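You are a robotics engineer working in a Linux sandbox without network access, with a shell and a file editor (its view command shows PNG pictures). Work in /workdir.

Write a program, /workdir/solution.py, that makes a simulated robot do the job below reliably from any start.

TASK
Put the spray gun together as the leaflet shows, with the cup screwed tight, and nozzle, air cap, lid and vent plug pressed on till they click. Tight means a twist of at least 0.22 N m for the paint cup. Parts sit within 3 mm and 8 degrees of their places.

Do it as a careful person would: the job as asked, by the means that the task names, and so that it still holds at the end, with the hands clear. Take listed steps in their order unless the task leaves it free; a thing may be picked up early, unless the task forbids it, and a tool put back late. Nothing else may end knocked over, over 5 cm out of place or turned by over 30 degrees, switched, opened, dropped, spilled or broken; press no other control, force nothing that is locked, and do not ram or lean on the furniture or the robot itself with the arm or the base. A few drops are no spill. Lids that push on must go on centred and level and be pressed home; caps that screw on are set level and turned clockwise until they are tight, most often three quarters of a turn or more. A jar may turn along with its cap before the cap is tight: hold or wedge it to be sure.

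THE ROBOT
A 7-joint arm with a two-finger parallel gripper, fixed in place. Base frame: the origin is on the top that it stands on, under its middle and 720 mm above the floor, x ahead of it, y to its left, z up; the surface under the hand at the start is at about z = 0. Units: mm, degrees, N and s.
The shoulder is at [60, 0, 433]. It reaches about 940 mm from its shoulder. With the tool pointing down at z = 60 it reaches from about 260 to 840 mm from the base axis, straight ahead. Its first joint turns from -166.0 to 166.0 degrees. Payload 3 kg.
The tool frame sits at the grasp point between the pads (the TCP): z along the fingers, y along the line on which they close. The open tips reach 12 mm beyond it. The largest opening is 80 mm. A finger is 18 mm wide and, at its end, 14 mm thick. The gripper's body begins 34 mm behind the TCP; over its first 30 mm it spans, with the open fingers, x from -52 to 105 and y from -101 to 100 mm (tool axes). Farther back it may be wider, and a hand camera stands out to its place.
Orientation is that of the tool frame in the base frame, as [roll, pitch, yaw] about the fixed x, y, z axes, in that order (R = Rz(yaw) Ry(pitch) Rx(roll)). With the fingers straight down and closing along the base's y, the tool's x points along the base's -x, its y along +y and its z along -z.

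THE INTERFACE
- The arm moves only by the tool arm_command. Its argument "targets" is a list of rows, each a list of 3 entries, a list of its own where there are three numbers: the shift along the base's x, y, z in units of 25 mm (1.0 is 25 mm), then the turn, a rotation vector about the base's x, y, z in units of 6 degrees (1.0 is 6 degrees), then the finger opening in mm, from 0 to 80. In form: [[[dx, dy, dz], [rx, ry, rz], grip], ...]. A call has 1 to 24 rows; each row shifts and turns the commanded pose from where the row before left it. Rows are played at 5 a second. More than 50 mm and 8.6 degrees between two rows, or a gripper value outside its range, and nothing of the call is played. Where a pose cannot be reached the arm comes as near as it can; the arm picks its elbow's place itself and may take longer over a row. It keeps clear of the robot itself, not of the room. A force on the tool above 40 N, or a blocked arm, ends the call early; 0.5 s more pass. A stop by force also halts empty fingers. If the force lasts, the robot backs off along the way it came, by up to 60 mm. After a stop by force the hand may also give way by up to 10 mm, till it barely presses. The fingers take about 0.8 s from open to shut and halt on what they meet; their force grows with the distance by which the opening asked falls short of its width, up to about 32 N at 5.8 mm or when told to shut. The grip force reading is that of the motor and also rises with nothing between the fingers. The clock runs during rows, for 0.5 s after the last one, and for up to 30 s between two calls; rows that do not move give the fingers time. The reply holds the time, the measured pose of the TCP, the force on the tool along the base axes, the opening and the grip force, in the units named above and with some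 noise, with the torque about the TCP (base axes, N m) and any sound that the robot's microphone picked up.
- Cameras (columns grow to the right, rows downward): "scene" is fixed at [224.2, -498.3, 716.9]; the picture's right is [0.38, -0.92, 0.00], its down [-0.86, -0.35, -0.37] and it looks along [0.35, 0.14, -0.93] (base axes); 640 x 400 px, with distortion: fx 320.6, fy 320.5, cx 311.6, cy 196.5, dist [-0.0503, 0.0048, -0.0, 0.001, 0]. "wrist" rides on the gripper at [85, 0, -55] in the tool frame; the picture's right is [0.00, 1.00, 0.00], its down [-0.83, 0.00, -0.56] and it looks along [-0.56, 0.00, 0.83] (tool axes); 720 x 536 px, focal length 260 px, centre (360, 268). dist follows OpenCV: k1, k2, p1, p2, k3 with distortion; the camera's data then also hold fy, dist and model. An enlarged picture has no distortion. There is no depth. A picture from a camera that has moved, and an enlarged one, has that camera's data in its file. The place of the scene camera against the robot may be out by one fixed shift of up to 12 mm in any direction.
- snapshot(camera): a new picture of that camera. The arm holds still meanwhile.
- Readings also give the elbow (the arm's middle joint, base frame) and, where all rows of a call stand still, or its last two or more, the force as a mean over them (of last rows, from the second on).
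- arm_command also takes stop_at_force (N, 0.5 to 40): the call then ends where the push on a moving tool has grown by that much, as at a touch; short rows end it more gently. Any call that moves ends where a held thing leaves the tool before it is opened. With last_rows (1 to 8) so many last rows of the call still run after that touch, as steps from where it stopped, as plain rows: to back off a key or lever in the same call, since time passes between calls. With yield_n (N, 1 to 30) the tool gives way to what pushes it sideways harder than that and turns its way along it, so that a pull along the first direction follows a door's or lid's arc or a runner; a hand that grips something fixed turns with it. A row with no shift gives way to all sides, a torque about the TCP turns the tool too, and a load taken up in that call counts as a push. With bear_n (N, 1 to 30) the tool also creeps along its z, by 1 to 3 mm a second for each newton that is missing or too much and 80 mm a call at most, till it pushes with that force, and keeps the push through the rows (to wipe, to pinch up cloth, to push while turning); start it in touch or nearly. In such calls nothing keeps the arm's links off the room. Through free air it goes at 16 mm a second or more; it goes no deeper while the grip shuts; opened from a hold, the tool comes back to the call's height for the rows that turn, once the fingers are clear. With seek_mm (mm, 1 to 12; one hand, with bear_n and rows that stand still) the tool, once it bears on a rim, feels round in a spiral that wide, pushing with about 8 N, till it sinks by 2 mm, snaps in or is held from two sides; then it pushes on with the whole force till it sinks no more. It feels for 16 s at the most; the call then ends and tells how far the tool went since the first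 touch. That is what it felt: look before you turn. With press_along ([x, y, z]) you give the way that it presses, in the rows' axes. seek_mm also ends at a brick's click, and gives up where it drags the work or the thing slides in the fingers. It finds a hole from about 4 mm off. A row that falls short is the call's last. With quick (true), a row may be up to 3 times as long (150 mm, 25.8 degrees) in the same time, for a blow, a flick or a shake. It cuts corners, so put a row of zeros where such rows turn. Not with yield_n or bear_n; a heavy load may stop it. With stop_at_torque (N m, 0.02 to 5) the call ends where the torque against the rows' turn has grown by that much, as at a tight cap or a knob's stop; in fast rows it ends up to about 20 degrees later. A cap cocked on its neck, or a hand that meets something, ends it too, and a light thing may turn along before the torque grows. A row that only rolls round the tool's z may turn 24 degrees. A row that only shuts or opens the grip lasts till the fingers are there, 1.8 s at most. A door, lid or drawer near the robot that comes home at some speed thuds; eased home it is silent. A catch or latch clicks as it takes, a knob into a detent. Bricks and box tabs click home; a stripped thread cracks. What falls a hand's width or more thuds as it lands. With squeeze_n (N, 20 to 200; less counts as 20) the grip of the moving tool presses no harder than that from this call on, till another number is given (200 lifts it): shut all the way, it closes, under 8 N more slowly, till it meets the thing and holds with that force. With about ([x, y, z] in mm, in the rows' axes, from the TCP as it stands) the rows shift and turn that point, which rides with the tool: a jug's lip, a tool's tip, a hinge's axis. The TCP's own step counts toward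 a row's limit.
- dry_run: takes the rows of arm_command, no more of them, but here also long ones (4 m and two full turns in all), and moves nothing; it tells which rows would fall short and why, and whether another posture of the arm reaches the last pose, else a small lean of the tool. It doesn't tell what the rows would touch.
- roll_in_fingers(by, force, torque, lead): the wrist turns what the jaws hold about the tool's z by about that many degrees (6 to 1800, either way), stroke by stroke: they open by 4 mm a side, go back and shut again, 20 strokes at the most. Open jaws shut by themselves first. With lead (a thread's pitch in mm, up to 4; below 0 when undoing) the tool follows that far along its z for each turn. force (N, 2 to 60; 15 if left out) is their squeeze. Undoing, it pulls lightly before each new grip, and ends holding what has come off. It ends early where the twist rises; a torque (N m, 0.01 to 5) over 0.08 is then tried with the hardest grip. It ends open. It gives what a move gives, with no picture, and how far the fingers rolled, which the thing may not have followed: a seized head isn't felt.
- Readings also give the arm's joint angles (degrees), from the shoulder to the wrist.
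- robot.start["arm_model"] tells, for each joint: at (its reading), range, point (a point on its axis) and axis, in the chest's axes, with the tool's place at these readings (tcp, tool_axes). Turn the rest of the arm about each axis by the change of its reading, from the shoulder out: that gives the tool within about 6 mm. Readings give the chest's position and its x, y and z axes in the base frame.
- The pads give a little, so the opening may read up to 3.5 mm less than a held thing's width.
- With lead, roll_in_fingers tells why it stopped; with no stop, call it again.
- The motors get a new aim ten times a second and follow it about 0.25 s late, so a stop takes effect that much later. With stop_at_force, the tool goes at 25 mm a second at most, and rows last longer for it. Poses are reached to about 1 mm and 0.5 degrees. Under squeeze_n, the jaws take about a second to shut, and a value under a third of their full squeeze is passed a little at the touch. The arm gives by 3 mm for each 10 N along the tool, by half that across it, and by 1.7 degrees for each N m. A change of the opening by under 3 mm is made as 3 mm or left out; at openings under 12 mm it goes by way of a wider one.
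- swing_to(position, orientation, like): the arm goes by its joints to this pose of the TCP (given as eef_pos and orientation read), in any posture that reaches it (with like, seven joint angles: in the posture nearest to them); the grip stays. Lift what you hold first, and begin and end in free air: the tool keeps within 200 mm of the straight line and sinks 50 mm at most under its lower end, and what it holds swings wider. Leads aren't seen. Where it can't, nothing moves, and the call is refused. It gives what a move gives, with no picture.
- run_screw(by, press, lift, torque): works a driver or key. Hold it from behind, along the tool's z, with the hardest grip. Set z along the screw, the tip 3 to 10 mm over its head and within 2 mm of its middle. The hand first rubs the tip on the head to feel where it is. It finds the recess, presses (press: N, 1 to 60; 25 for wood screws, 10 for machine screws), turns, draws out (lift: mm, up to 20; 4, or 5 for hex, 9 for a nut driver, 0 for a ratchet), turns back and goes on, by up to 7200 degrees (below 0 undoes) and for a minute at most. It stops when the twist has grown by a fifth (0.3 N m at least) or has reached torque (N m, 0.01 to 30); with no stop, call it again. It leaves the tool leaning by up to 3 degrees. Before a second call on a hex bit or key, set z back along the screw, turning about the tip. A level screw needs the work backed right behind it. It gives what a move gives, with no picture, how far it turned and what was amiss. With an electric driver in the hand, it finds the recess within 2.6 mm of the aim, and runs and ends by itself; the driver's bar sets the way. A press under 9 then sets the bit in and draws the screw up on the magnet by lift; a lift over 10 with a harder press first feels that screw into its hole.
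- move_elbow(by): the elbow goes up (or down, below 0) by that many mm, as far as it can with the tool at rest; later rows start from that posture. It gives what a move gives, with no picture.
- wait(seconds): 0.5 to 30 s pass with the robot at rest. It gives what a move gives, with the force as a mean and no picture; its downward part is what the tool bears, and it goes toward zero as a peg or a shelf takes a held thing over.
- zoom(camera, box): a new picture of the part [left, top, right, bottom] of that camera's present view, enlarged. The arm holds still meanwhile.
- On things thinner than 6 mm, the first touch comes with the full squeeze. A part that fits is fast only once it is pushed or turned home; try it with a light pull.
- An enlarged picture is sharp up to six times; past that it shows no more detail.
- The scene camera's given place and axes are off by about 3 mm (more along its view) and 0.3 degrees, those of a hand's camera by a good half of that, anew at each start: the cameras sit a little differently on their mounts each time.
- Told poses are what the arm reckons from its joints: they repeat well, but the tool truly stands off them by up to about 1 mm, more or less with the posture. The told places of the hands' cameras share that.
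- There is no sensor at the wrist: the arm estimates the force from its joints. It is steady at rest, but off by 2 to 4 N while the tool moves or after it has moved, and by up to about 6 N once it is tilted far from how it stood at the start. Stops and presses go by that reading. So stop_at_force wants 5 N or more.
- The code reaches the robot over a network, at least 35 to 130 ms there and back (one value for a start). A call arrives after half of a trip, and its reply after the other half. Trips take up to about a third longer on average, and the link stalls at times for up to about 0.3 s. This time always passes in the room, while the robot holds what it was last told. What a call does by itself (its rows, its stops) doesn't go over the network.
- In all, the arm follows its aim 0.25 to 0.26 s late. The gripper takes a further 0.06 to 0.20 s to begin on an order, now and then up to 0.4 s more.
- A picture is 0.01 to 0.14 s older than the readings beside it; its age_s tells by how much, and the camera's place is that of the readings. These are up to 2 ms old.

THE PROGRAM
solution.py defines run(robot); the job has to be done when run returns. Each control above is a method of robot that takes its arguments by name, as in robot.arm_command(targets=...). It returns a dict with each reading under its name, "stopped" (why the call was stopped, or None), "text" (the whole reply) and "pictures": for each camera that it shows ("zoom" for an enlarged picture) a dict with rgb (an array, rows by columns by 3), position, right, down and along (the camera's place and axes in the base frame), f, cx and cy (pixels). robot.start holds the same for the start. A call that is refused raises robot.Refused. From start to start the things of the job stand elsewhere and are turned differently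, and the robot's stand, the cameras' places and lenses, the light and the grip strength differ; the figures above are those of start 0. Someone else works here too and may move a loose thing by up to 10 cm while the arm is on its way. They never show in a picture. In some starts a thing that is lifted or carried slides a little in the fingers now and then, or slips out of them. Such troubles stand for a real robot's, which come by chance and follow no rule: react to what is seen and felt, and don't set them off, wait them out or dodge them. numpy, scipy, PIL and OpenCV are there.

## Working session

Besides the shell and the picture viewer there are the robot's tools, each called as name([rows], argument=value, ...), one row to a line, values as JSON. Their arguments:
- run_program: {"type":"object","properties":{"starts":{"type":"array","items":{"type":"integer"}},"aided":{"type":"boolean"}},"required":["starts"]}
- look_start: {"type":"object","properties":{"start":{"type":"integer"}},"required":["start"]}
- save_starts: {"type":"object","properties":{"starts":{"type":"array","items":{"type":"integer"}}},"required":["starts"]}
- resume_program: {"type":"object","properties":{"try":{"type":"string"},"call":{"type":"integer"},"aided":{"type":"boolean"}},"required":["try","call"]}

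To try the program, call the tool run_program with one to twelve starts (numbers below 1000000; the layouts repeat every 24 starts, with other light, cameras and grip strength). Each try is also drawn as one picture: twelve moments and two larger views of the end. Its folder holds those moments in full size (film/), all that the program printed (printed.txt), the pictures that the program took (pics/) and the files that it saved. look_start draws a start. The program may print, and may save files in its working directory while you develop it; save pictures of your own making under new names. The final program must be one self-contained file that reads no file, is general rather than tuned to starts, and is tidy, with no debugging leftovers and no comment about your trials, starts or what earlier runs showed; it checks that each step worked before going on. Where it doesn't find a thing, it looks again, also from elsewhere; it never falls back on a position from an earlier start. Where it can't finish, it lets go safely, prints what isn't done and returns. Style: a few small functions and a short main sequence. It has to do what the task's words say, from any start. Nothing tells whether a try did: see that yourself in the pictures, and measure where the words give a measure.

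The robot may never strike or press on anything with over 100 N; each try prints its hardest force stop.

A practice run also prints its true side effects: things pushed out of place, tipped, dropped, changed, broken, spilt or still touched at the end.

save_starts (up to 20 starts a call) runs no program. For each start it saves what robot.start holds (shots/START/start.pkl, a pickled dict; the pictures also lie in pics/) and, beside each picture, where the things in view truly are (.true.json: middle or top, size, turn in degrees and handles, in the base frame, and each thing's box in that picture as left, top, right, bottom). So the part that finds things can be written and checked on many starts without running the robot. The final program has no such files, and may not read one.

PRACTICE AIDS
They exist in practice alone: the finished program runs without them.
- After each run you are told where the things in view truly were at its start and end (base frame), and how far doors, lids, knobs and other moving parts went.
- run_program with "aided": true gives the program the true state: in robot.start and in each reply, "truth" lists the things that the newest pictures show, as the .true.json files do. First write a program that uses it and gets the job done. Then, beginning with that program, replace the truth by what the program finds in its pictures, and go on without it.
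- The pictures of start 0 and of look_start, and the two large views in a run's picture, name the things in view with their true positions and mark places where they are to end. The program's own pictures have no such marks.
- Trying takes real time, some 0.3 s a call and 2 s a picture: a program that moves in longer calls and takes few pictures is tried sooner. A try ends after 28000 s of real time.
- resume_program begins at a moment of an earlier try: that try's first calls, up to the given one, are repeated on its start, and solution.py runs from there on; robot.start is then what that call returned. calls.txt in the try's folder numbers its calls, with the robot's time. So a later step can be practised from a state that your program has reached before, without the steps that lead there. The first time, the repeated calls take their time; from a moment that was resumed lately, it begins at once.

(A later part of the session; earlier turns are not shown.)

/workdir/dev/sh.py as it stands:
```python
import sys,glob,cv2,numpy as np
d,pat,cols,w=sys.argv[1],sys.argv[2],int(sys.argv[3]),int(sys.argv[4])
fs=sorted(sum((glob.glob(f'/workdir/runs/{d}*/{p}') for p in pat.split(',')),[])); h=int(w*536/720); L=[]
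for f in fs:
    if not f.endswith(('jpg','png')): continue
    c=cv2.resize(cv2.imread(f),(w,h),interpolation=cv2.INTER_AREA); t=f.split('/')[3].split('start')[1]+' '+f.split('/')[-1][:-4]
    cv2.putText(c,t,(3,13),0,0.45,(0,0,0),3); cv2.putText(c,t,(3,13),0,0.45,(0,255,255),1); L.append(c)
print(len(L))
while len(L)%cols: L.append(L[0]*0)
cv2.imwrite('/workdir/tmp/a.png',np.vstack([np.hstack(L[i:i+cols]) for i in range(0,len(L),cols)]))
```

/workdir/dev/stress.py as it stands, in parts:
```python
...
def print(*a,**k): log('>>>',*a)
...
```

run_program(starts=[195,196,197,198,199,200,201,202,203,204,205,206])

```text
start 195: the program ran to its end; ended at 734 s after 633 calls; force stops 0; side effects: none; picture: runs/050_start195/film.png
truly, at the start (base frame, mm): paint strainer middle [405.0, 463.0, 19.0], turned -1.0 degrees; cup seal middle [228.0, 262.0, 21.0], turned -2.0 degrees; cup sieve middle [641.0, 137.0, 16.0], turned 41.0 degrees; fluid nozzle middle [663.0, 277.0, 28.0], turned 90.0 degrees; air cap middle [740.0, 278.0, 35.0], turned 180.0 degrees; paint cup middle [368.0, 138.0, 24.0], turned -164.0 degrees; cup lid middle [493.0, 409.0, 18.0], turned -134.0 degrees; vent plug middle [212.0, 414.0, 8.0], turned -109.0 degrees
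truly, at the end (base frame, mm): air cap middle [506.0, 298.0, 125.0], turned 91.0 degrees; paint cup middle [450.0, 298.0, 192.0], turned -92.0 degrees; cup lid middle [450.0, 298.0, 243.0], turned -128.0 degrees; vent plug middle [450.0, 298.0, 263.0], turned -75.0 degrees

start 196: the program ran to its end; ended at 764 s after 648 calls; force stops 0; side effects: none; picture: runs/050_start196/film.png
truly, at the start (base frame, mm): paint strainer middle [873.0, -251.0, 19.0], turned -112.0 degrees; cup seal middle [777.0, -171.0, 21.0], turned 176.0 degrees; cup sieve middle [325.0, -265.0, 16.0], turned 149.0 degrees; fluid nozzle middle [337.0, -177.0, 28.0], turned -90.0 degrees; air cap middle [261.0, -178.0, 35.0], turned 0.0 degrees; paint cup middle [865.0, 58.0, 24.0], turned -95.0 degrees; cup lid middle [573.0, -68.0, 18.0], turned -37.0 degrees
truly, at the end (base frame, mm): air cap middle [495.0, -198.0, 125.0], turned -90.0 degrees; paint cup middle [550.0, -198.0, 192.0], turned -104.0 degrees; cup lid middle [550.0, -198.0, 243.0], turned -32.0 degrees; vent plug middle [550.0, -198.0, 264.0], turned -150.0 degrees
Trouble with the air cap: it is not in the fingers.

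start 197: the program ran to its end; ended at 737 s after 628 calls; force stops 1, the hardest at 41 N; side effects: none; picture: runs/050_start197/film.png
truly, at the start (base frame, mm): paint strainer middle [362.0, 204.0, 19.0], turned 109.0 degrees; cup seal middle [299.0, 45.0, 29.0], turned -45.0 degrees; cup sieve middle [438.0, -160.0, 16.0], turned -112.0 degrees; fluid nozzle middle [665.0, -273.0, 28.0], turned 45.0 degrees; air cap middle [720.0, -326.0, 35.0], turned 135.0 degrees; paint cup middle [460.0, 147.0, 24.0], turned -150.0 degrees; cup lid middle [644.0, -110.0, 18.0], turned 179.0 degrees; vent plug middle [500.0, 53.0, 8.0], turned -30.0 degrees
truly, at the end (base frame, mm): cup seal middle [530.0, -108.0, 149.0], turned -165.0 degrees; air cap middle [568.0, -147.0, 125.0], turned 46.0 degrees; paint cup middle [529.0, -107.0, 192.0], turned -136.0 degrees; cup lid middle [529.0, -107.0, 243.0], turned -175.0 degrees; vent plug middle [529.0, -107.0, 263.0], turned -36.0 degrees; spray gun leaflet middle [772.0, 76.0, 133.0], turned -49.0 degrees

start 198: the program ran to its end; ended at 808 s after 660 calls; force stops 0; side effects: none; picture: runs/050_start198/film.png
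truly, at the start (base frame, mm): paint strainer middle [575.0, 101.0, 19.0], turned -13.0 degrees; cup seal middle [345.0, 115.0, 21.0], turned 50.0 degrees; cup sieve middle [517.0, 486.0, 16.0], turned 105.0 degrees; fluid nozzle middle [626.0, 453.0, 28.0], turned 135.0 degrees; air cap middle [680.0, 508.0, 35.0], turned -135.0 degrees; paint cup middle [383.0, 434.0, 24.0], turned -14.0 degrees; cup lid middle [620.0, 612.0, 18.0], turned -145.0 degrees; vent plug middle [342.0, 190.0, 8.0], turned 61.0 degrees
truly, at the end (base frame, mm): cup seal middle [461.0, 318.0, 149.0], turned 51.0 degrees; air cap middle [500.0, 356.0, 125.0], turned 135.0 degrees; paint cup middle [461.0, 317.0, 192.0], turned -23.0 degrees; cup lid middle [461.0, 317.0, 243.0], turned 175.0 degrees; vent plug middle [461.0, 317.0, 264.0], turned -28.0 degrees

start 199: the program ran to its end; ended at 798 s after 703 calls; force stops 0; side effects: none; picture: runs/050_start199/film.png
truly, at the start (base frame, mm): paint strainer middle [406.0, 561.0, 19.0], turned 10.0 degrees; cup seal middle [243.0, 798.0, 25.0], turned -95.0 degrees; cup sieve middle [163.0, 563.0, 16.0], turned -102.0 degrees; fluid nozzle middle [278.0, 337.0, 28.0], turned 0.0 degrees; air cap middle [278.0, 260.0, 35.0], turned 90.0 degrees; paint cup middle [205.0, 452.0, 24.0], turned -161.0 degrees; cup lid middle [363.0, 151.0, 18.0], turned 158.0 degrees; vent plug middle [343.0, 708.0, 8.0], turned 172.0 degrees
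truly, at the end (base frame, mm): air cap middle [298.0, 494.0, 125.0], turned 180.0 degrees; paint cup middle [298.0, 550.0, 192.0], turned -47.0 degrees; cup lid middle [298.0, 550.0, 243.0], turned 163.0 degrees; vent plug middle [298.0, 550.0, 263.0], turned -73.0 degrees
Trouble with the sieve: it is not in the fingers.

start 200: the program ran to its end; ended at 679 s after 600 calls; force stops 0; side effects: none; picture: runs/050_start200/film.png
truly, at the start (base frame, mm): paint strainer middle [-1.0, 602.0, 19.0], turned -168.0 degrees; cup seal middle [-45.0, 299.0, 29.0], turned 45.0 degrees; cup sieve middle [221.0, 481.0, 16.0], turned 163.0 degrees; fluid nozzle middle [272.0, 665.0, 28.0], turned 135.0 degrees; air cap middle [326.0, 720.0, 35.0], turned -135.0 degrees; paint cup middle [-96.0, 489.0, 24.0], turned 79.0 degrees; cup lid middle [316.0, 530.0, 18.0], turned -73.0 degrees; vent plug middle [-166.0, 370.0, 8.0], turned -150.0 degrees; spray gun leaflet middle [-105.0, 737.0, 133.0], turned 42.0 degrees
truly, at the end (base frame, mm): cup seal middle [107.0, 530.0, 149.0], turned 49.0 degrees; air cap middle [146.0, 568.0, 125.0], turned -47.0 degrees; paint cup middle [107.0, 529.0, 192.0], turned 63.0 degrees; cup lid middle [107.0, 529.0, 243.0], turned -78.0 degrees; vent plug middle [107.0, 529.0, 263.0], turned -45.0 degrees; spray gun leaflet middle [-105.0, 737.0, 133.0], turned 42.0 degrees

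start 201: the program ran to its end; ended at 890 s after 739 calls; force stops 0; side effects: none; picture: runs/050_start201/film.png
truly, at the start (base frame, mm): paint strainer middle [373.0, 461.0, 19.0], turned -107.0 degrees; cup seal middle [243.0, 775.0, 21.0], turned -80.0 degrees; cup sieve middle [297.0, 420.0, 16.0], turned -98.0 degrees; fluid nozzle middle [278.0, 337.0, 28.0], turned 0.0 degrees; air cap middle [278.0, 260.0, 35.0], turned 90.0 degrees; paint cup middle [410.0, 591.0, 24.0], turned 75.0 degrees; cup lid middle [134.0, 542.0, 18.0], turned 105.0 degrees; vent plug middle [283.0, 713.0, 8.0], turned -146.0 degrees
truly, at the end (base frame, mm): cup seal middle [298.0, 551.0, 149.0], turned -92.0 degrees; air cap middle [298.0, 494.0, 125.0], turned 180.0 degrees; paint cup middle [298.0, 550.0, 192.0], turned 96.0 degrees; cup lid middle [298.0, 550.0, 243.0], turned 101.0 degrees; vent plug middle [298.0, 550.0, 263.0], turned -140.0 degrees
Trouble with the strainer: it is not in the fingers.
Trouble with the cup: it is not in the fingers.
Trouble with the vent plug: it is not in the fingers.

start 202: the program ran to its end; ended at 845 s after 686 calls; force stops 0; side effects: none; picture: runs/050_start202/film.png
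truly, at the start (base frame, mm): paint strainer middle [444.0, -173.0, 19.0], turned -111.0 degrees; cup seal middle [759.0, -253.0, 21.0], turned -158.0 degrees; cup sieve middle [127.0, -485.0, 16.0], turned 135.0 degrees; fluid nozzle middle [237.0, -277.0, 28.0], turned -90.0 degrees; air cap middle [161.0, -278.0, 35.0], turned 0.0 degrees; paint cup middle [592.0, -180.0, 24.0], turned 111.0 degrees; cup lid middle [85.0, -349.0, 18.0], turned -15.0 degrees; vent plug middle [529.0, -372.0, 8.0], turned 29.0 degrees; spray gun leaflet middle [491.0, -528.0, 133.0], turned 175.0 degrees
truly, at the end (base frame, mm): cup seal middle [451.0, -298.0, 149.0], turned -157.0 degrees; air cap middle [395.0, -298.0, 125.0], turned 89.0 degrees; paint cup middle [450.0, -298.0, 192.0], turned -152.0 degrees; cup lid middle [450.0, -298.0, 243.0], turned -9.0 degrees; vent plug middle [450.0, -298.0, 263.0], turned 92.0 degrees; spray gun leaflet middle [491.0, -528.0, 133.0], turned 175.0 degrees

start 203: the program ran to its end; ended at 863 s after 702 calls; force stops 0; side effects: none; picture: runs/050_start203/film.png
truly, at the start (base frame, mm): paint strainer middle [213.0, 352.0, 19.0], turned 55.0 degrees; cup seal middle [92.0, 230.0, 21.0], turned 21.0 degrees; cup sieve middle [806.0, 177.0, 16.0], turned -65.0 degrees; fluid nozzle middle [613.0, 227.0, 28.0], turned 90.0 degrees; air cap middle [690.0, 228.0, 35.0], turned 180.0 degrees; paint cup middle [370.0, 374.0, 24.0], turned 171.0 degrees; cup lid middle [630.0, 328.0, 18.0], turned 62.0 degrees; vent plug middle [277.0, 248.0, 13.0], turned 162.0 degrees
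truly, at the end (base frame, mm): air cap middle [455.0, 248.0, 125.0], turned 95.0 degrees; paint cup middle [400.0, 248.0, 192.0], turned -78.0 degrees; cup lid middle [400.0, 248.0, 243.0], turned 68.0 degrees; vent plug middle [400.0, 248.0, 263.0], turned 163.0 degrees

start 204: the program ran to its end; ended at 996 s after 817 calls; force stops 27, the hardest at 120 N; side effects: none; picture: runs/050_start204/film.png
truly, at the start (base frame, mm): paint strainer middle [709.0, 519.0, 19.0], turned -112.0 degrees; cup seal middle [652.0, 375.0, 21.0], turned -125.0 degrees; cup sieve middle [273.0, 204.0, 16.0], turned 164.0 degrees; fluid nozzle middle [364.0, 42.0, 28.0], turned -45.0 degrees; air cap middle [310.0, -12.0, 35.0], turned 45.0 degrees; paint cup middle [591.0, 106.0, 24.0], turned 57.0 degrees; cup lid middle [337.0, 271.0, 18.0], turned 56.0 degrees; vent plug middle [767.0, 305.0, 8.0], turned 70.0 degrees
truly, at the end (base frame, mm): paint strainer middle [529.0, 178.0, 168.0], turned -46.0 degrees; cup seal middle [530.0, 178.0, 149.0], turned -125.0 degrees; cup sieve middle [273.0, 204.0, 16.0], turned 164.0 degrees; air cap middle [490.0, 139.0, 125.0], turned -45.0 degrees; paint cup middle [529.0, 178.0, 196.0], turned -59.0 degrees; cup lid middle [337.0, 271.0, 18.0], turned 56.0 degrees; vent plug middle [767.0, 305.0, 8.0], turned 70.0 degrees
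 was left out: a swing was stopped: the force on the tool passed its limit at 47 N (the readings are from after the stop); the commanded pose is now the measured one
Trouble with the strainer: it was not found.
A view was left out: a swing was stopped: the force on the tool passed its limit at 77 N (the readings are from after the stop); the commanded pose is now the measured one
A view was left out: a swing was stopped: the force on the tool passed its limit at 42 N (the readings are from after the stop); the commanded pose is now the measured one
A view was left out: a swing was stopped: the force on the tool passed its limit at 47 N (the readings are from after the stop); the commanded pose is now the measured one
Trouble with the strainer: it was not found.
A view was left out: a swing was stopped: the force on the tool passed its limit at 68 N (the readings are from after the stop); the commanded pose is now the measured one
A view was left out: a swing was stopped: the force on the tool passed its limit at 47 N (the readings are from after the stop); the commanded pose is now the measured one
A view was left out: a swing was stopped: the force on the tool passed its limit at 54 N (the readings are from after the stop); the commanded pose is now the measured one
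A view was left out: a swing was stopped: the force on the tool passed its limit at 52 N (the readings are from after the stop); the commanded pose is now the measured one
A view was left out: a swing was stopped: the force on the tool passed its limit at 59 N (the readings are from after the stop); the commanded pose is now the measured one
A view was left out: a swing was stopped: the force on the tool passed its limit at 60 N (the readings are from after the stop); the commanded pose is now the measured one
Trouble with the strainer: it was not found.
A view was left out: a swing was stopped: the force on the tool passed its limit at 81 N (the readings are from after the stop); the commanded pose is now the measured one
A view was left out: a swing was stopped: the force on the tool passed its limit at 50 N (the readings are from after the stop); the commanded pose is now the measured one
A view was left out: a swing was stopped: the force on the tool passed its limit at 50 N (the readings are from after the stop); the commanded pose is now the measured one
Trouble with the strainer: it was not found.
Stopped, as the strainer would not go on. Not done: strainer, cup, sieve, lid, vent plug.

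start 205: the program ran to its end; ended at 777 s after 647 calls; force stops 0; side effects: none; picture: runs/050_start205/film.png
truly, at the start (base frame, mm): paint strainer middle [342.0, -109.0, 19.0], turned -67.0 degrees; cup seal middle [309.0, 87.0, 29.0], turned 45.0 degrees; cup sieve middle [490.0, 412.0, 16.0], turned 178.0 degrees; fluid nozzle middle [626.0, 453.0, 28.0], turned 135.0 degrees; air cap middle [680.0, 508.0, 35.0], turned -135.0 degrees; paint cup middle [488.0, 162.0, 24.0], turned -24.0 degrees; cup lid middle [742.0, 343.0, 18.0], turned 52.0 degrees; vent plug middle [352.0, 350.0, 8.0], turned 9.0 degrees
truly, at the end (base frame, mm): cup seal middle [462.0, 317.0, 149.0], turned 48.0 degrees; air cap middle [500.0, 356.0, 125.0], turned -45.0 degrees; paint cup middle [461.0, 317.0, 192.0], turned -36.0 degrees; cup lid middle [461.0, 317.0, 243.0], turned 54.0 degrees; vent plug middle [461.0, 317.0, 263.0], turned -18.0 degrees; spray gun leaflet middle [217.0, 483.0, 133.0], turned 38.0 degrees

start 206: the program ran to its end; ended at 779 s after 697 calls; force stops 0; side effects: none; picture: runs/050_start206/film.png
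truly, at the start (base frame, mm): paint strainer middle [486.0, 323.0, 19.0], turned -111.0 degrees; cup seal middle [182.0, 74.0, 21.0], turned 47.0 degrees; cup sieve middle [438.0, 171.0, 16.0], turned 49.0 degrees; fluid nozzle middle [555.0, 453.0, 28.0], turned 135.0 degrees; air cap middle [609.0, 508.0, 35.0], turned -135.0 degrees; paint cup middle [212.0, 288.0, 24.0], turned 98.0 degrees; cup lid middle [433.0, 524.0, 18.0], turned -128.0 degrees; vent plug middle [368.0, 214.0, 8.0], turned -122.0 degrees
truly, at the end (base frame, mm): cup seal middle [391.0, 317.0, 149.0], turned 49.0 degrees; air cap middle [429.0, 356.0, 125.0], turned -45.0 degrees; paint cup middle [390.0, 317.0, 192.0], turned -22.0 degrees; cup lid middle [390.0, 317.0, 243.0], turned -129.0 degrees; vent plug middle [390.0, 317.0, 264.0], turned -69.0 degrees; spray gun leaflet middle [131.0, 494.0, 133.0], turned 49.0 degrees
Trouble with the sieve: it is not in the fingers.
```

```bash
cd /workdir; cat dev/lg.sh; head -30 runs/050_start204/printed.txt | cut -c1-200; grep -n 'The seal is on' runs/050_start204/log.txt; awk '/The seal is on/{f=1} f' runs/050_start204/log.txt | grep -v 'part_sightings' | cut -c1-260 | head -90
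```

```text
#!/bin/bash
# lg.sh RUNGLOB [grep pattern]
for d in /workdir/runs/$1*; do echo "== $(basename $d)"; grep -v "part_sightings\|   swing \|^ *[0-9]* *[0-9]* *\(survey\|take\|close_on\|put_on\)" $d/log.txt | grep -E "${2:-.}" | sed 's/stopped in row [0-9]*: //; s/; the commanded pose is now the measured one//; s/it sank and bears again, or is held from two sides/SANK/; s/the tool went since the first touch/went/; s/arm_command //; s/the force on the tool changed by as much.*tool got/FSTOP/; s/(the readings are from after the stop)//; s/  */ /g; s/\[ /[/g' | cut -c1-${3:-220}; done
Trouble with the cup: it is not on the gun.
Trouble with the cup: the strainer is out of place again.
A view was left out: a swing was stopped: the force on the tool passed its limit at 104 N (the readings are from after the stop); the commanded pose is now the measured one
Trouble with the strainer: it was not found.
A view was left out: a swing was stopped: the force on the tool passed its limit at 77 N (the readings are from after the stop); the commanded pose is now the measured one
A view was left out: a swing was stopped: the force on the tool passed its limit at 51 N (the readings are from after the stop); the commanded pose is now the measured one
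A view was left out: a swing was stopped: the force on the tool passed its limit at 120 N (the readings are from after the stop); the commanded pose is now the measured one
A view was left out: a swing was stopped: the force on the tool passed its limit at 48 N (the readings are from after the stop); the commanded pose is now the measured one
A view was left out: a swing was stopped: the force on the tool passed its limit at 55 N (the readings are from after the stop); the commanded pose is now the measured one
A view was left out: a swing was stopped: the force on the tool passed its limit at 45 N (the readings are from after the stop); the commanded pose is now the measured one
Trouble with the strainer: it was not found.
A view was left out: a swing was stopped: the force on the tool passed its limit at 89 N (the readings are from after the stop); the commanded pose is now the measured one
A view was left out: a swing was stopped: the force on the tool passed its limit at 68 N (the readings are from after the stop); the commanded pose is now the measured one
A view was left out: a swing was stopped: the force on the tool passed its limit at 78 N (the readings are from after the stop); the commanded pose is now the measured one
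A view was left out: a swing was stopped: the force on the tool passed its limit at 59 N (the readings are from after the stop); the commanded pose is now the measured one
Trouble with the strainer: it was not found.
A view was left out: a swing was stopped: the force on the tool passed its limit at 59 N (the readings are from after the stop); the commanded pose is now the measured one
A view was left out: a swing was stopped: the force on the tool passed its limit at 50 N (the readings are from after the stop); the commanded pose is now the measured one
Trouble with the strainer: it was not found.
A view was left out: a swing was stopped: the force on the tool passed its limit at 102 N (the readings are from after the stop); the commanded pose is now the measured one
A view was left out: a swing was stopped: the force on the tool passed its limit at 47 N (the readings are from after the stop); the commanded pose is now the measured one
Trouble with the strainer: it was not found.
A view was left out: a swing was stopped: the force on the tool passed its limit at 77 N (the readings are from after the stop); the commanded pose is now the measured one
A view was left out: a swing was stopped: the force on the tool passed its limit at 42 N (the readings are from after the stop); the commanded pose is now the measured one
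A view was left out: a swing was stopped: the force on the tool passed its limit at 47 N (the readings are from after the stop); the commanded pose is now the measured one
Trouble with the strainer: it was not found.
A view was left out: a swing was stopped: the force on the tool passed its limit at 68 N (the readings are from after the stop); the commanded pose is now the measured one
A view was left out: a swing was stopped: the force on the tool passed its limit at 47 N (the readings are from after the stop); the commanded pose is now the measured one
A view was left out: a swing was stopped: the force on the tool passed its limit at 54 N (the readings are from after the stop); the commanded pose is now the measured one
A view was left out: a swing was stopped: the force on the tool passed its limit at 52 N (the readings are from after the stop); the commanded pose is now the measured one
160: 354   378  >>> The seal is on.
 354   378  >>> The seal is on.
 354   378  take cup
 354   378   choose_taking cup direct c5.1 lean 45 tilt 46 open 12 held [46.71 -0.   51.33] at [ 6. 94. 27.] 3.0s
 355   378      swing [  4.  36.  -1. 132. 137.  37. -17.] got [ 0. -0. -0.  0.  0.  0.  0.]
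 357   387    best_sighting v046_closecup 1.2s
 357   387   look_before_taking True [ 0.49 -1.15  0.    1.71 -1.1  -0.01] 0.75 0.76 v047_precup 3.2s
 357   387   close_on cup
 381   405  look_in_hand True [ 0.4  -1.25  1.25  1.31  2.38 -1.41] 0.72 0.73 w 49.1 v048_handcup 1.3s
 381   405  put_on cup
 385   417   carry 32 top 297 [  13.    2.   -2.  143.   79.   43. -128.] off [-1. -0.  1.  0.  0. -0. -0.]
 389   420   look_in_hand True [ 0.62 -0.77 -0.1  -0.22  0.4   0.28] 0.56 0.56 w 49.1 v049_handcup 1.2s
 391   422   look_at_seat [ 0.47 -0.2  -0.43] 0.58 v050_seatcup 0.6s
 405   433      . arm_command {'stop_at_force': 8} at [  6.38   2.99 226.4 ] F [ 0.5  -0.07  1.1 ] w 48.9 stopped in row 17: the force on the tool changed by as much as was asked; the commanded pose now lies on the row's line, as far along as the tool got []
 407   434     look_at_seat [ 0.19 -0.22 -0.07] 0.60 v051_seatcup 0.6s
 407   434    look_on_gun [ 0.18 -0.33  4.12] 0.49 col 0.29 HELD tilt 0.7  v052_oncup 1.8s
 407   434   feel_in True 1.9s
 413   440   look_at_seat [ 0.28 -0.18 -0.3 ] 0.63  0.4s
 413   440  look_on_gun None 0.55 col 0.22  tilt -1.0  v053_oncup 1.8s
 413   440  >>> Trouble with the cup: it is not on the gun.
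 413   440  get_clear
 415   443   look_at_seat [ 0.33 -0.2  -0.35] 0.64  0.5s
 415   443  look_on_gun None 0.55 col 0.25  tilt -1.0  v054_oncup 1.7s
 417   446   look_at_seat [ 0.21 -0.07 -0.16] 0.44  0.4s
 417   446   with_horns ('by 2', 'level 2.0') 0.2s
 417   446  look_on_gun [-0.03  0.03  0.23] 0.85 col 0.38  tilt 0.1  v055_onaircap 0.9s
 419   447   look_at_seat [ 0.21 -0.12 -0.21] 0.53  0.4s
 419   447  look_on_gun None 0.10 col 0.00  tilt -1.0  v056_onstrainer 1.1s
 419   447  >>> Trouble with the cup: the strainer is out of place again.
 419   447  get_clear
 421   449   look_at_seat [ 0.15 -0.04 -0.15] 0.54  0.4s
 421   449  look_on_gun None 0.10 col 0.00  tilt -1.0  v057_onstrainer 1.1s
 423   451   look_at_seat [ 0.2  -0.06 -0.14] 0.45  0.3s
 423   451   with_horns ('by 2', 'level 2.0') 0.2s
 423   451  look_on_gun [-0.02  0.03  0.24] 0.85 col 0.38  tilt 0.1  v058_onaircap 0.8s
 425   453   look_at_seat [ 0.36 -0.29 -0.33] 0.51  0.3s
 425   453  look_on_gun [-0.28  0.52  0.03] 0.55 col 0.54  tilt 1.5  v059_onseal 1.0s
 425   453  survey
 426   453      swing [  32.  -23.   -9.  162.   -2.   17. -185.] got [ 1. -0. -1. -0. -1. -0.  0.]
 428   458   identify v060_survey ['strainer'] 0.1s
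 429   458      swing [   8.  -25.  -12.  161.   16.   39. -165.] got [-1. -0.  0.  0.  1.  0. -0.]
 431   460   identify v061_survey ['strainer'] 0.1s
 432   460      swing [  36.   24.   -4.  104.    0.   28. -177.] got [ 1.  0. -1. -0.  1. -0. -0.]
 434   464   identify v062_survey ['strainer'] 0.1s
 435   464      swing [   4.    2.   -2.  128.  -14.   41. -123.] got [ 3. -0. -3.  0.  0. -0. -0.]
 436   467      swing [-29. -21.   1. 151. -30.  54. -69.] got [ 1.  0. -1. -0. -0.  0.  0.]
 438   470   identify v063_survey ['strainer'] 0.1s
 439   470      swing [ 46. -15.  13. 146. -24.  65. -81.] got [-1.  0.  1. -0.  0. -0. -0.]
 441   474   identify v064_survey ['strainer'] 0.1s
 442   474      swing [  32.   39.   -3.   87.  -11.   21. -137.] got [ 0.  0. -0. -0.  0.  0. -0.]
 444   478   identify v065_survey ['strainer'] 0.1s
 445   478      swing [   5.  -23.   -1.  162.   -8.   17. -169.] got [ 0. -0. -1.  0. -0. -1. -0.]
 447   482   identify v066_survey ['strainer'] 0.1s
 448   482      swing [  38.   56.  -17.   76.   -6.   -1. -177.] got [-1. -0.  1. -0. -5.  1.  4.]
 450   486   identify v067_survey ['strainer'] 0.1s
 451   486      swing [  23.   56.    1.   65.    2.   37. -171.] got [ 0.  0. -0. -0.  0.  0.  0.]
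 452   489      swing [   9.   57.   17.   55.   15.   75. -169.] got [-1. -0.  1.  1. -1. -1.  0.]
 454   491   identify v068_survey ['strainer'] 0.1s
 455   491      swing [  14.   12.   -2.   78.   18.   76. -134.] got [-3. -0.  3.  0. -1. -0.  0.]
 456   494      swing [  23.   21.   -5.  126.   -4.   80. -121.] got [-4. -2.  3. -9.  4. -1. -2.]
 456   496     . swing_to {} at [ 48.41  15.51 270.6 ] F [-0.14 -0.85  4.7 ] w 79.8 the force on the tool passed its limit at 104 N (the readings are from after the stop); the commanded pose is now the measured one []
 456   496   >>> A view was left out: a swing was stopped: the force on the tool passed its limit at 104 N (the readings are from after the stop); the commanded pose is now the measured one
 457   496      swing [ 22.  10.   8. 130.  -5.  81. -89.] got [ 0. -0. -0.  0.  0.  0. -0.]
 459   498   identify v069_survey ['strainer'] 0.1s
 460   498      swing [ 38.  14. -10. 112. -26.  57. -77.] got [-2.  0.  2. -0. -1.  0.  1.]
 462   501   identify v070_survey ['strainer'] 0.2s
 463   501      swing [ -3.  10.  -8. 121. -27.  58. -98.] got [ 0.  0. -0. -0.  0. -0. -0.]
 464   504      swing [ -42.    5.   -7.  130.  -26.   60. -120.] got [ 5.  0. -5.  0.  0. -0. -0.]
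 465   506      swing [ -66.   11.   -5.  115.   -1.   70. -101.] got [ 2.  0. -2. -0.  0.  0. -0.]
 467   509   identify v071_survey ['strainer'] 0.2s
 468   509      swing [  4. -12. -13. 152.  37.  64. -92.] got [-0. -0.  0. -0.  0.  0.  0.]
 469   514      swing [ 25.  50.  11.  67.  12.  53. -65.] got [-0. -0.  1.  0. -1. -0.  0.]
 471   518   identify v072_survey ['strainer'] 0.1s
 472   518      swing [ -12.   11.    1.  118.    7.   53. -105.] got [ 1.  0. -1. -0.  0. -0. -0.]
 474   523   identify v073_survey ['strainer'] 0.1s
 475   523      swing [  37.  -17.   12.  155.  -13.   19. -149.] got [ 1.  0. -2. -0. -0.  0.  0.]
 477   528   identify v074_survey ['strainer'] 0.1s
 477   528  >>> Trouble with the strainer: it was not found.
 477   528  get_clear
 478   528     swing [  36.    8.   -3.  138.  -44.   44. -169.] got [-2. -0.  2.  0. -1.  0.  0.]
 480   531   look_at_seat [-0.4   0.68  0.36] 0.48  0.4s
 480   531  look_on_gun None 0.31 col 0.00  tilt -1.0  v075_onstrainer 1.1s
 480   531  survey
 481   531      swing [  35.  -14.   -5.  154.   -4.   16. -177.] got [ 0. -0. -0. -0.  0.  0. -0.]
 483   536   identify v076_survey ['strainer'] 0.1s
 484   536      swing [  15.  -26.    6.  157.   -7.   44. -125.] got [ 1.  0. -1.  0. -1. -0.  1.]
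 486   539   identify v077_survey ['strainer'] 0.1s
 487   539      swing [  32.   34.    2.   88.   -5.   34. -173.] got [-2.  0.  2. -0. -3.  1.  2.]
 489   543   identify v078_survey ['strainer'] 0.1s
 490   543      swing [   0.    7.    3.  119.  -19.   44. -120.] got [ 1. -0. -1.  0.  0. -0. -0.]
 491   546      swing [-29. -21.   1. 151. -30.  54. -69.] got [ 1.  0. -1. -0. -0.  0.  0.]
```

View /workdir/runs/050_start204/film.png

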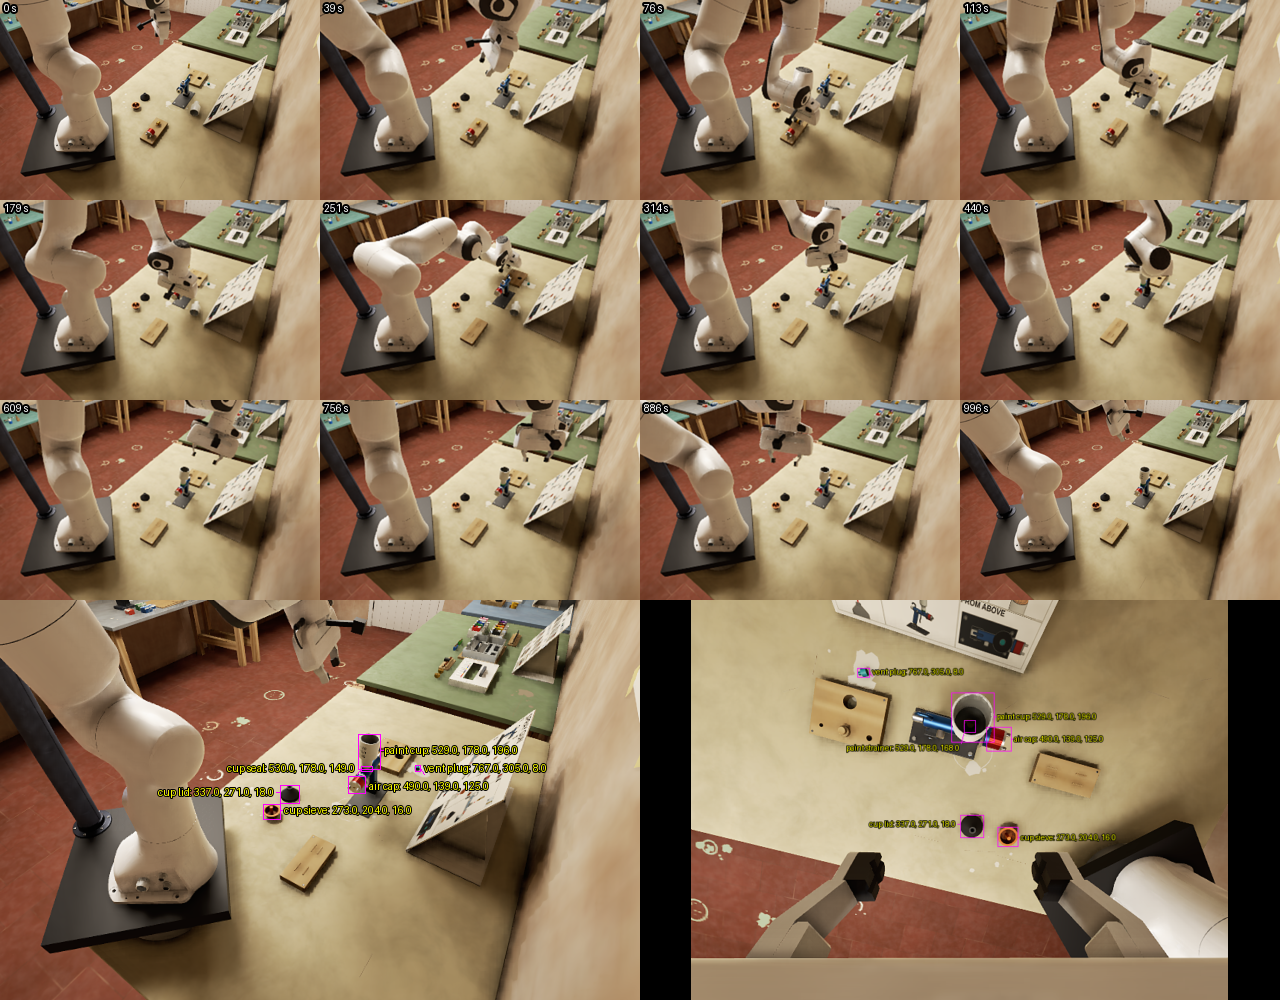

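```bash
cd /workdir; export OMP_NUM_THREADS=1 OPENBLAS_NUM_THREADS=1; python dev/sh.py 050_start204 'v049*,v052*,v053*,v054*,v056*,v059*' 3 480; grep -h 'look_on_gun' runs/04[5-9]*/log.txt runs/050*/log.txt | grep -v HELD | sed -E 's/.* ([0-9]\.[0-9][0-9]) col ([0-9.]+) .* v[0-9]+_on([a-z]+).*/\3 \1 \2/' > tmp/sh.txt; python - <<'E'
import collections,numpy as np
D=collections.defaultdict(list)
for l in open('/workdir/tmp/sh.txt'):
    a=l.split()
    if len(a)==3: D[a[0]].append((float(a[1]),float(a[2])))
for k,v in D.items():
    v=sorted(v); print(k,len(v),'median',np.median(v,0),v[:16])
E
```

```text
6
nozzle 123 median [0.69 0.69] [(0.59, 0.74), (0.62, 0.7), (0.62, 0.7), (0.62, 0.71), (0.62, 0.71), (0.62, 0.71), (0.62, 0.72), (0.63, 0.68), (0.63, 0.69), (0.63, 0.7), (0.63, 0.7), (0.64, 0.66), (0.64, 0.68), (0.64, 0.69), (0.64, 0.69), (0.64, 0.7)]
aircap 108 median [0.83 0.25] [(0.3, 0.0), (0.3, 0.0), (0.35, 0.0), (0.37, 0.0), (0.44, 0.0), (0.77, 0.25), (0.78, 0.25), (0.78, 0.27), (0.79, 0.23), (0.79, 0.24), (0.79, 0.25), (0.79, 0.28), (0.79, 0.28), (0.8, 0.2), (0.8, 0.2), (0.8, 0.2)]
strainer 89 median [0.81 0.65] [(0.0, 0.0), (0.06, 0.0), (0.08, 0.0), (0.1, 0.0), (0.1, 0.0), (0.1, 0.0), (0.11, 0.0), (0.13, 0.0), (0.27, 0.0), (0.27, 0.0), (0.28, 0.0), (0.29, 0.0), (0.31, 0.0), (0.34, 0.0), (0.35, 0.0), (0.44, 0.0)]
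seal 134 median [0.765 0.68 ] [(0.43, 0.36), (0.44, 0.0), (0.44, 0.49), (0.48, 0.0), (0.52, 0.56), (0.53, 0.53), (0.55, 0.54), (0.61, 0.0), (0.65, 0.88), (0.67, 0.64), (0.67, 0.82), (0.68, 0.58), (0.68, 0.59), (0.69, 0.74), (0.7, 0.59), (0.7, 0.72)]
cup 126 median [0.68 0.51] [(0.16, 0.11), (0.19, 0.04), (0.19, 0.05), (0.2, 0.06), (0.22, 0.1), (0.24, 0.1), (0.24, 0.11), (0.24, 0.11), (0.25, 0.11), (0.55, 0.22), (0.55, 0.25), (0.61, 0.42), (0.61, 0.44), (0.63, 0.43), (0.63, 0.49), (0.64, 0.38)]
sieve 71 median [0.84 0.88] [(0.28, 0.0), (0.28, 0.0), (0.29, 0.0), (0.3, 0.0), (0.33, 0.0), (0.76, 0.82), (0.77, 0.82), (0.78, 0.83), (0.78, 0.96), (0.79, 0.89), (0.79, 0.95), (0.8, 0.86), (0.8, 0.87), (0.8, 0.89), (0.8, 0.91), (0.8, 0.92)]
lid 84 median [0.865 0.73 ] [(0.74, 0.84), (0.79, 0.78), (0.79, 0.83), (0.8, 0.66), (0.8, 0.75), (0.8, 0.82), (0.81, 0.68), (0.81, 0.69), (0.82, 0.64), (0.82, 0.77), (0.83, 0.66), (0.83, 0.74), (0.83, 0.74), (0.83, 0.84), (0.84, 0.69), (0.84, 0.69)]
ventplug 104 median [0.89 0.94] [(0.77, 0.95), (0.83, 0.88), (0.83, 0.92), (0.83, 0.99), (0.84, 0.94), (0.85, 0.87), (0.85, 0.95), (0.86, 0.9), (0.86, 0.94), (0.86, 0.95), (0.87, 0.86), (0.87, 0.91), (0.87, 0.93), (0.87, 0.93), (0.87, 0.94), (0.87, 0.97)]
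```

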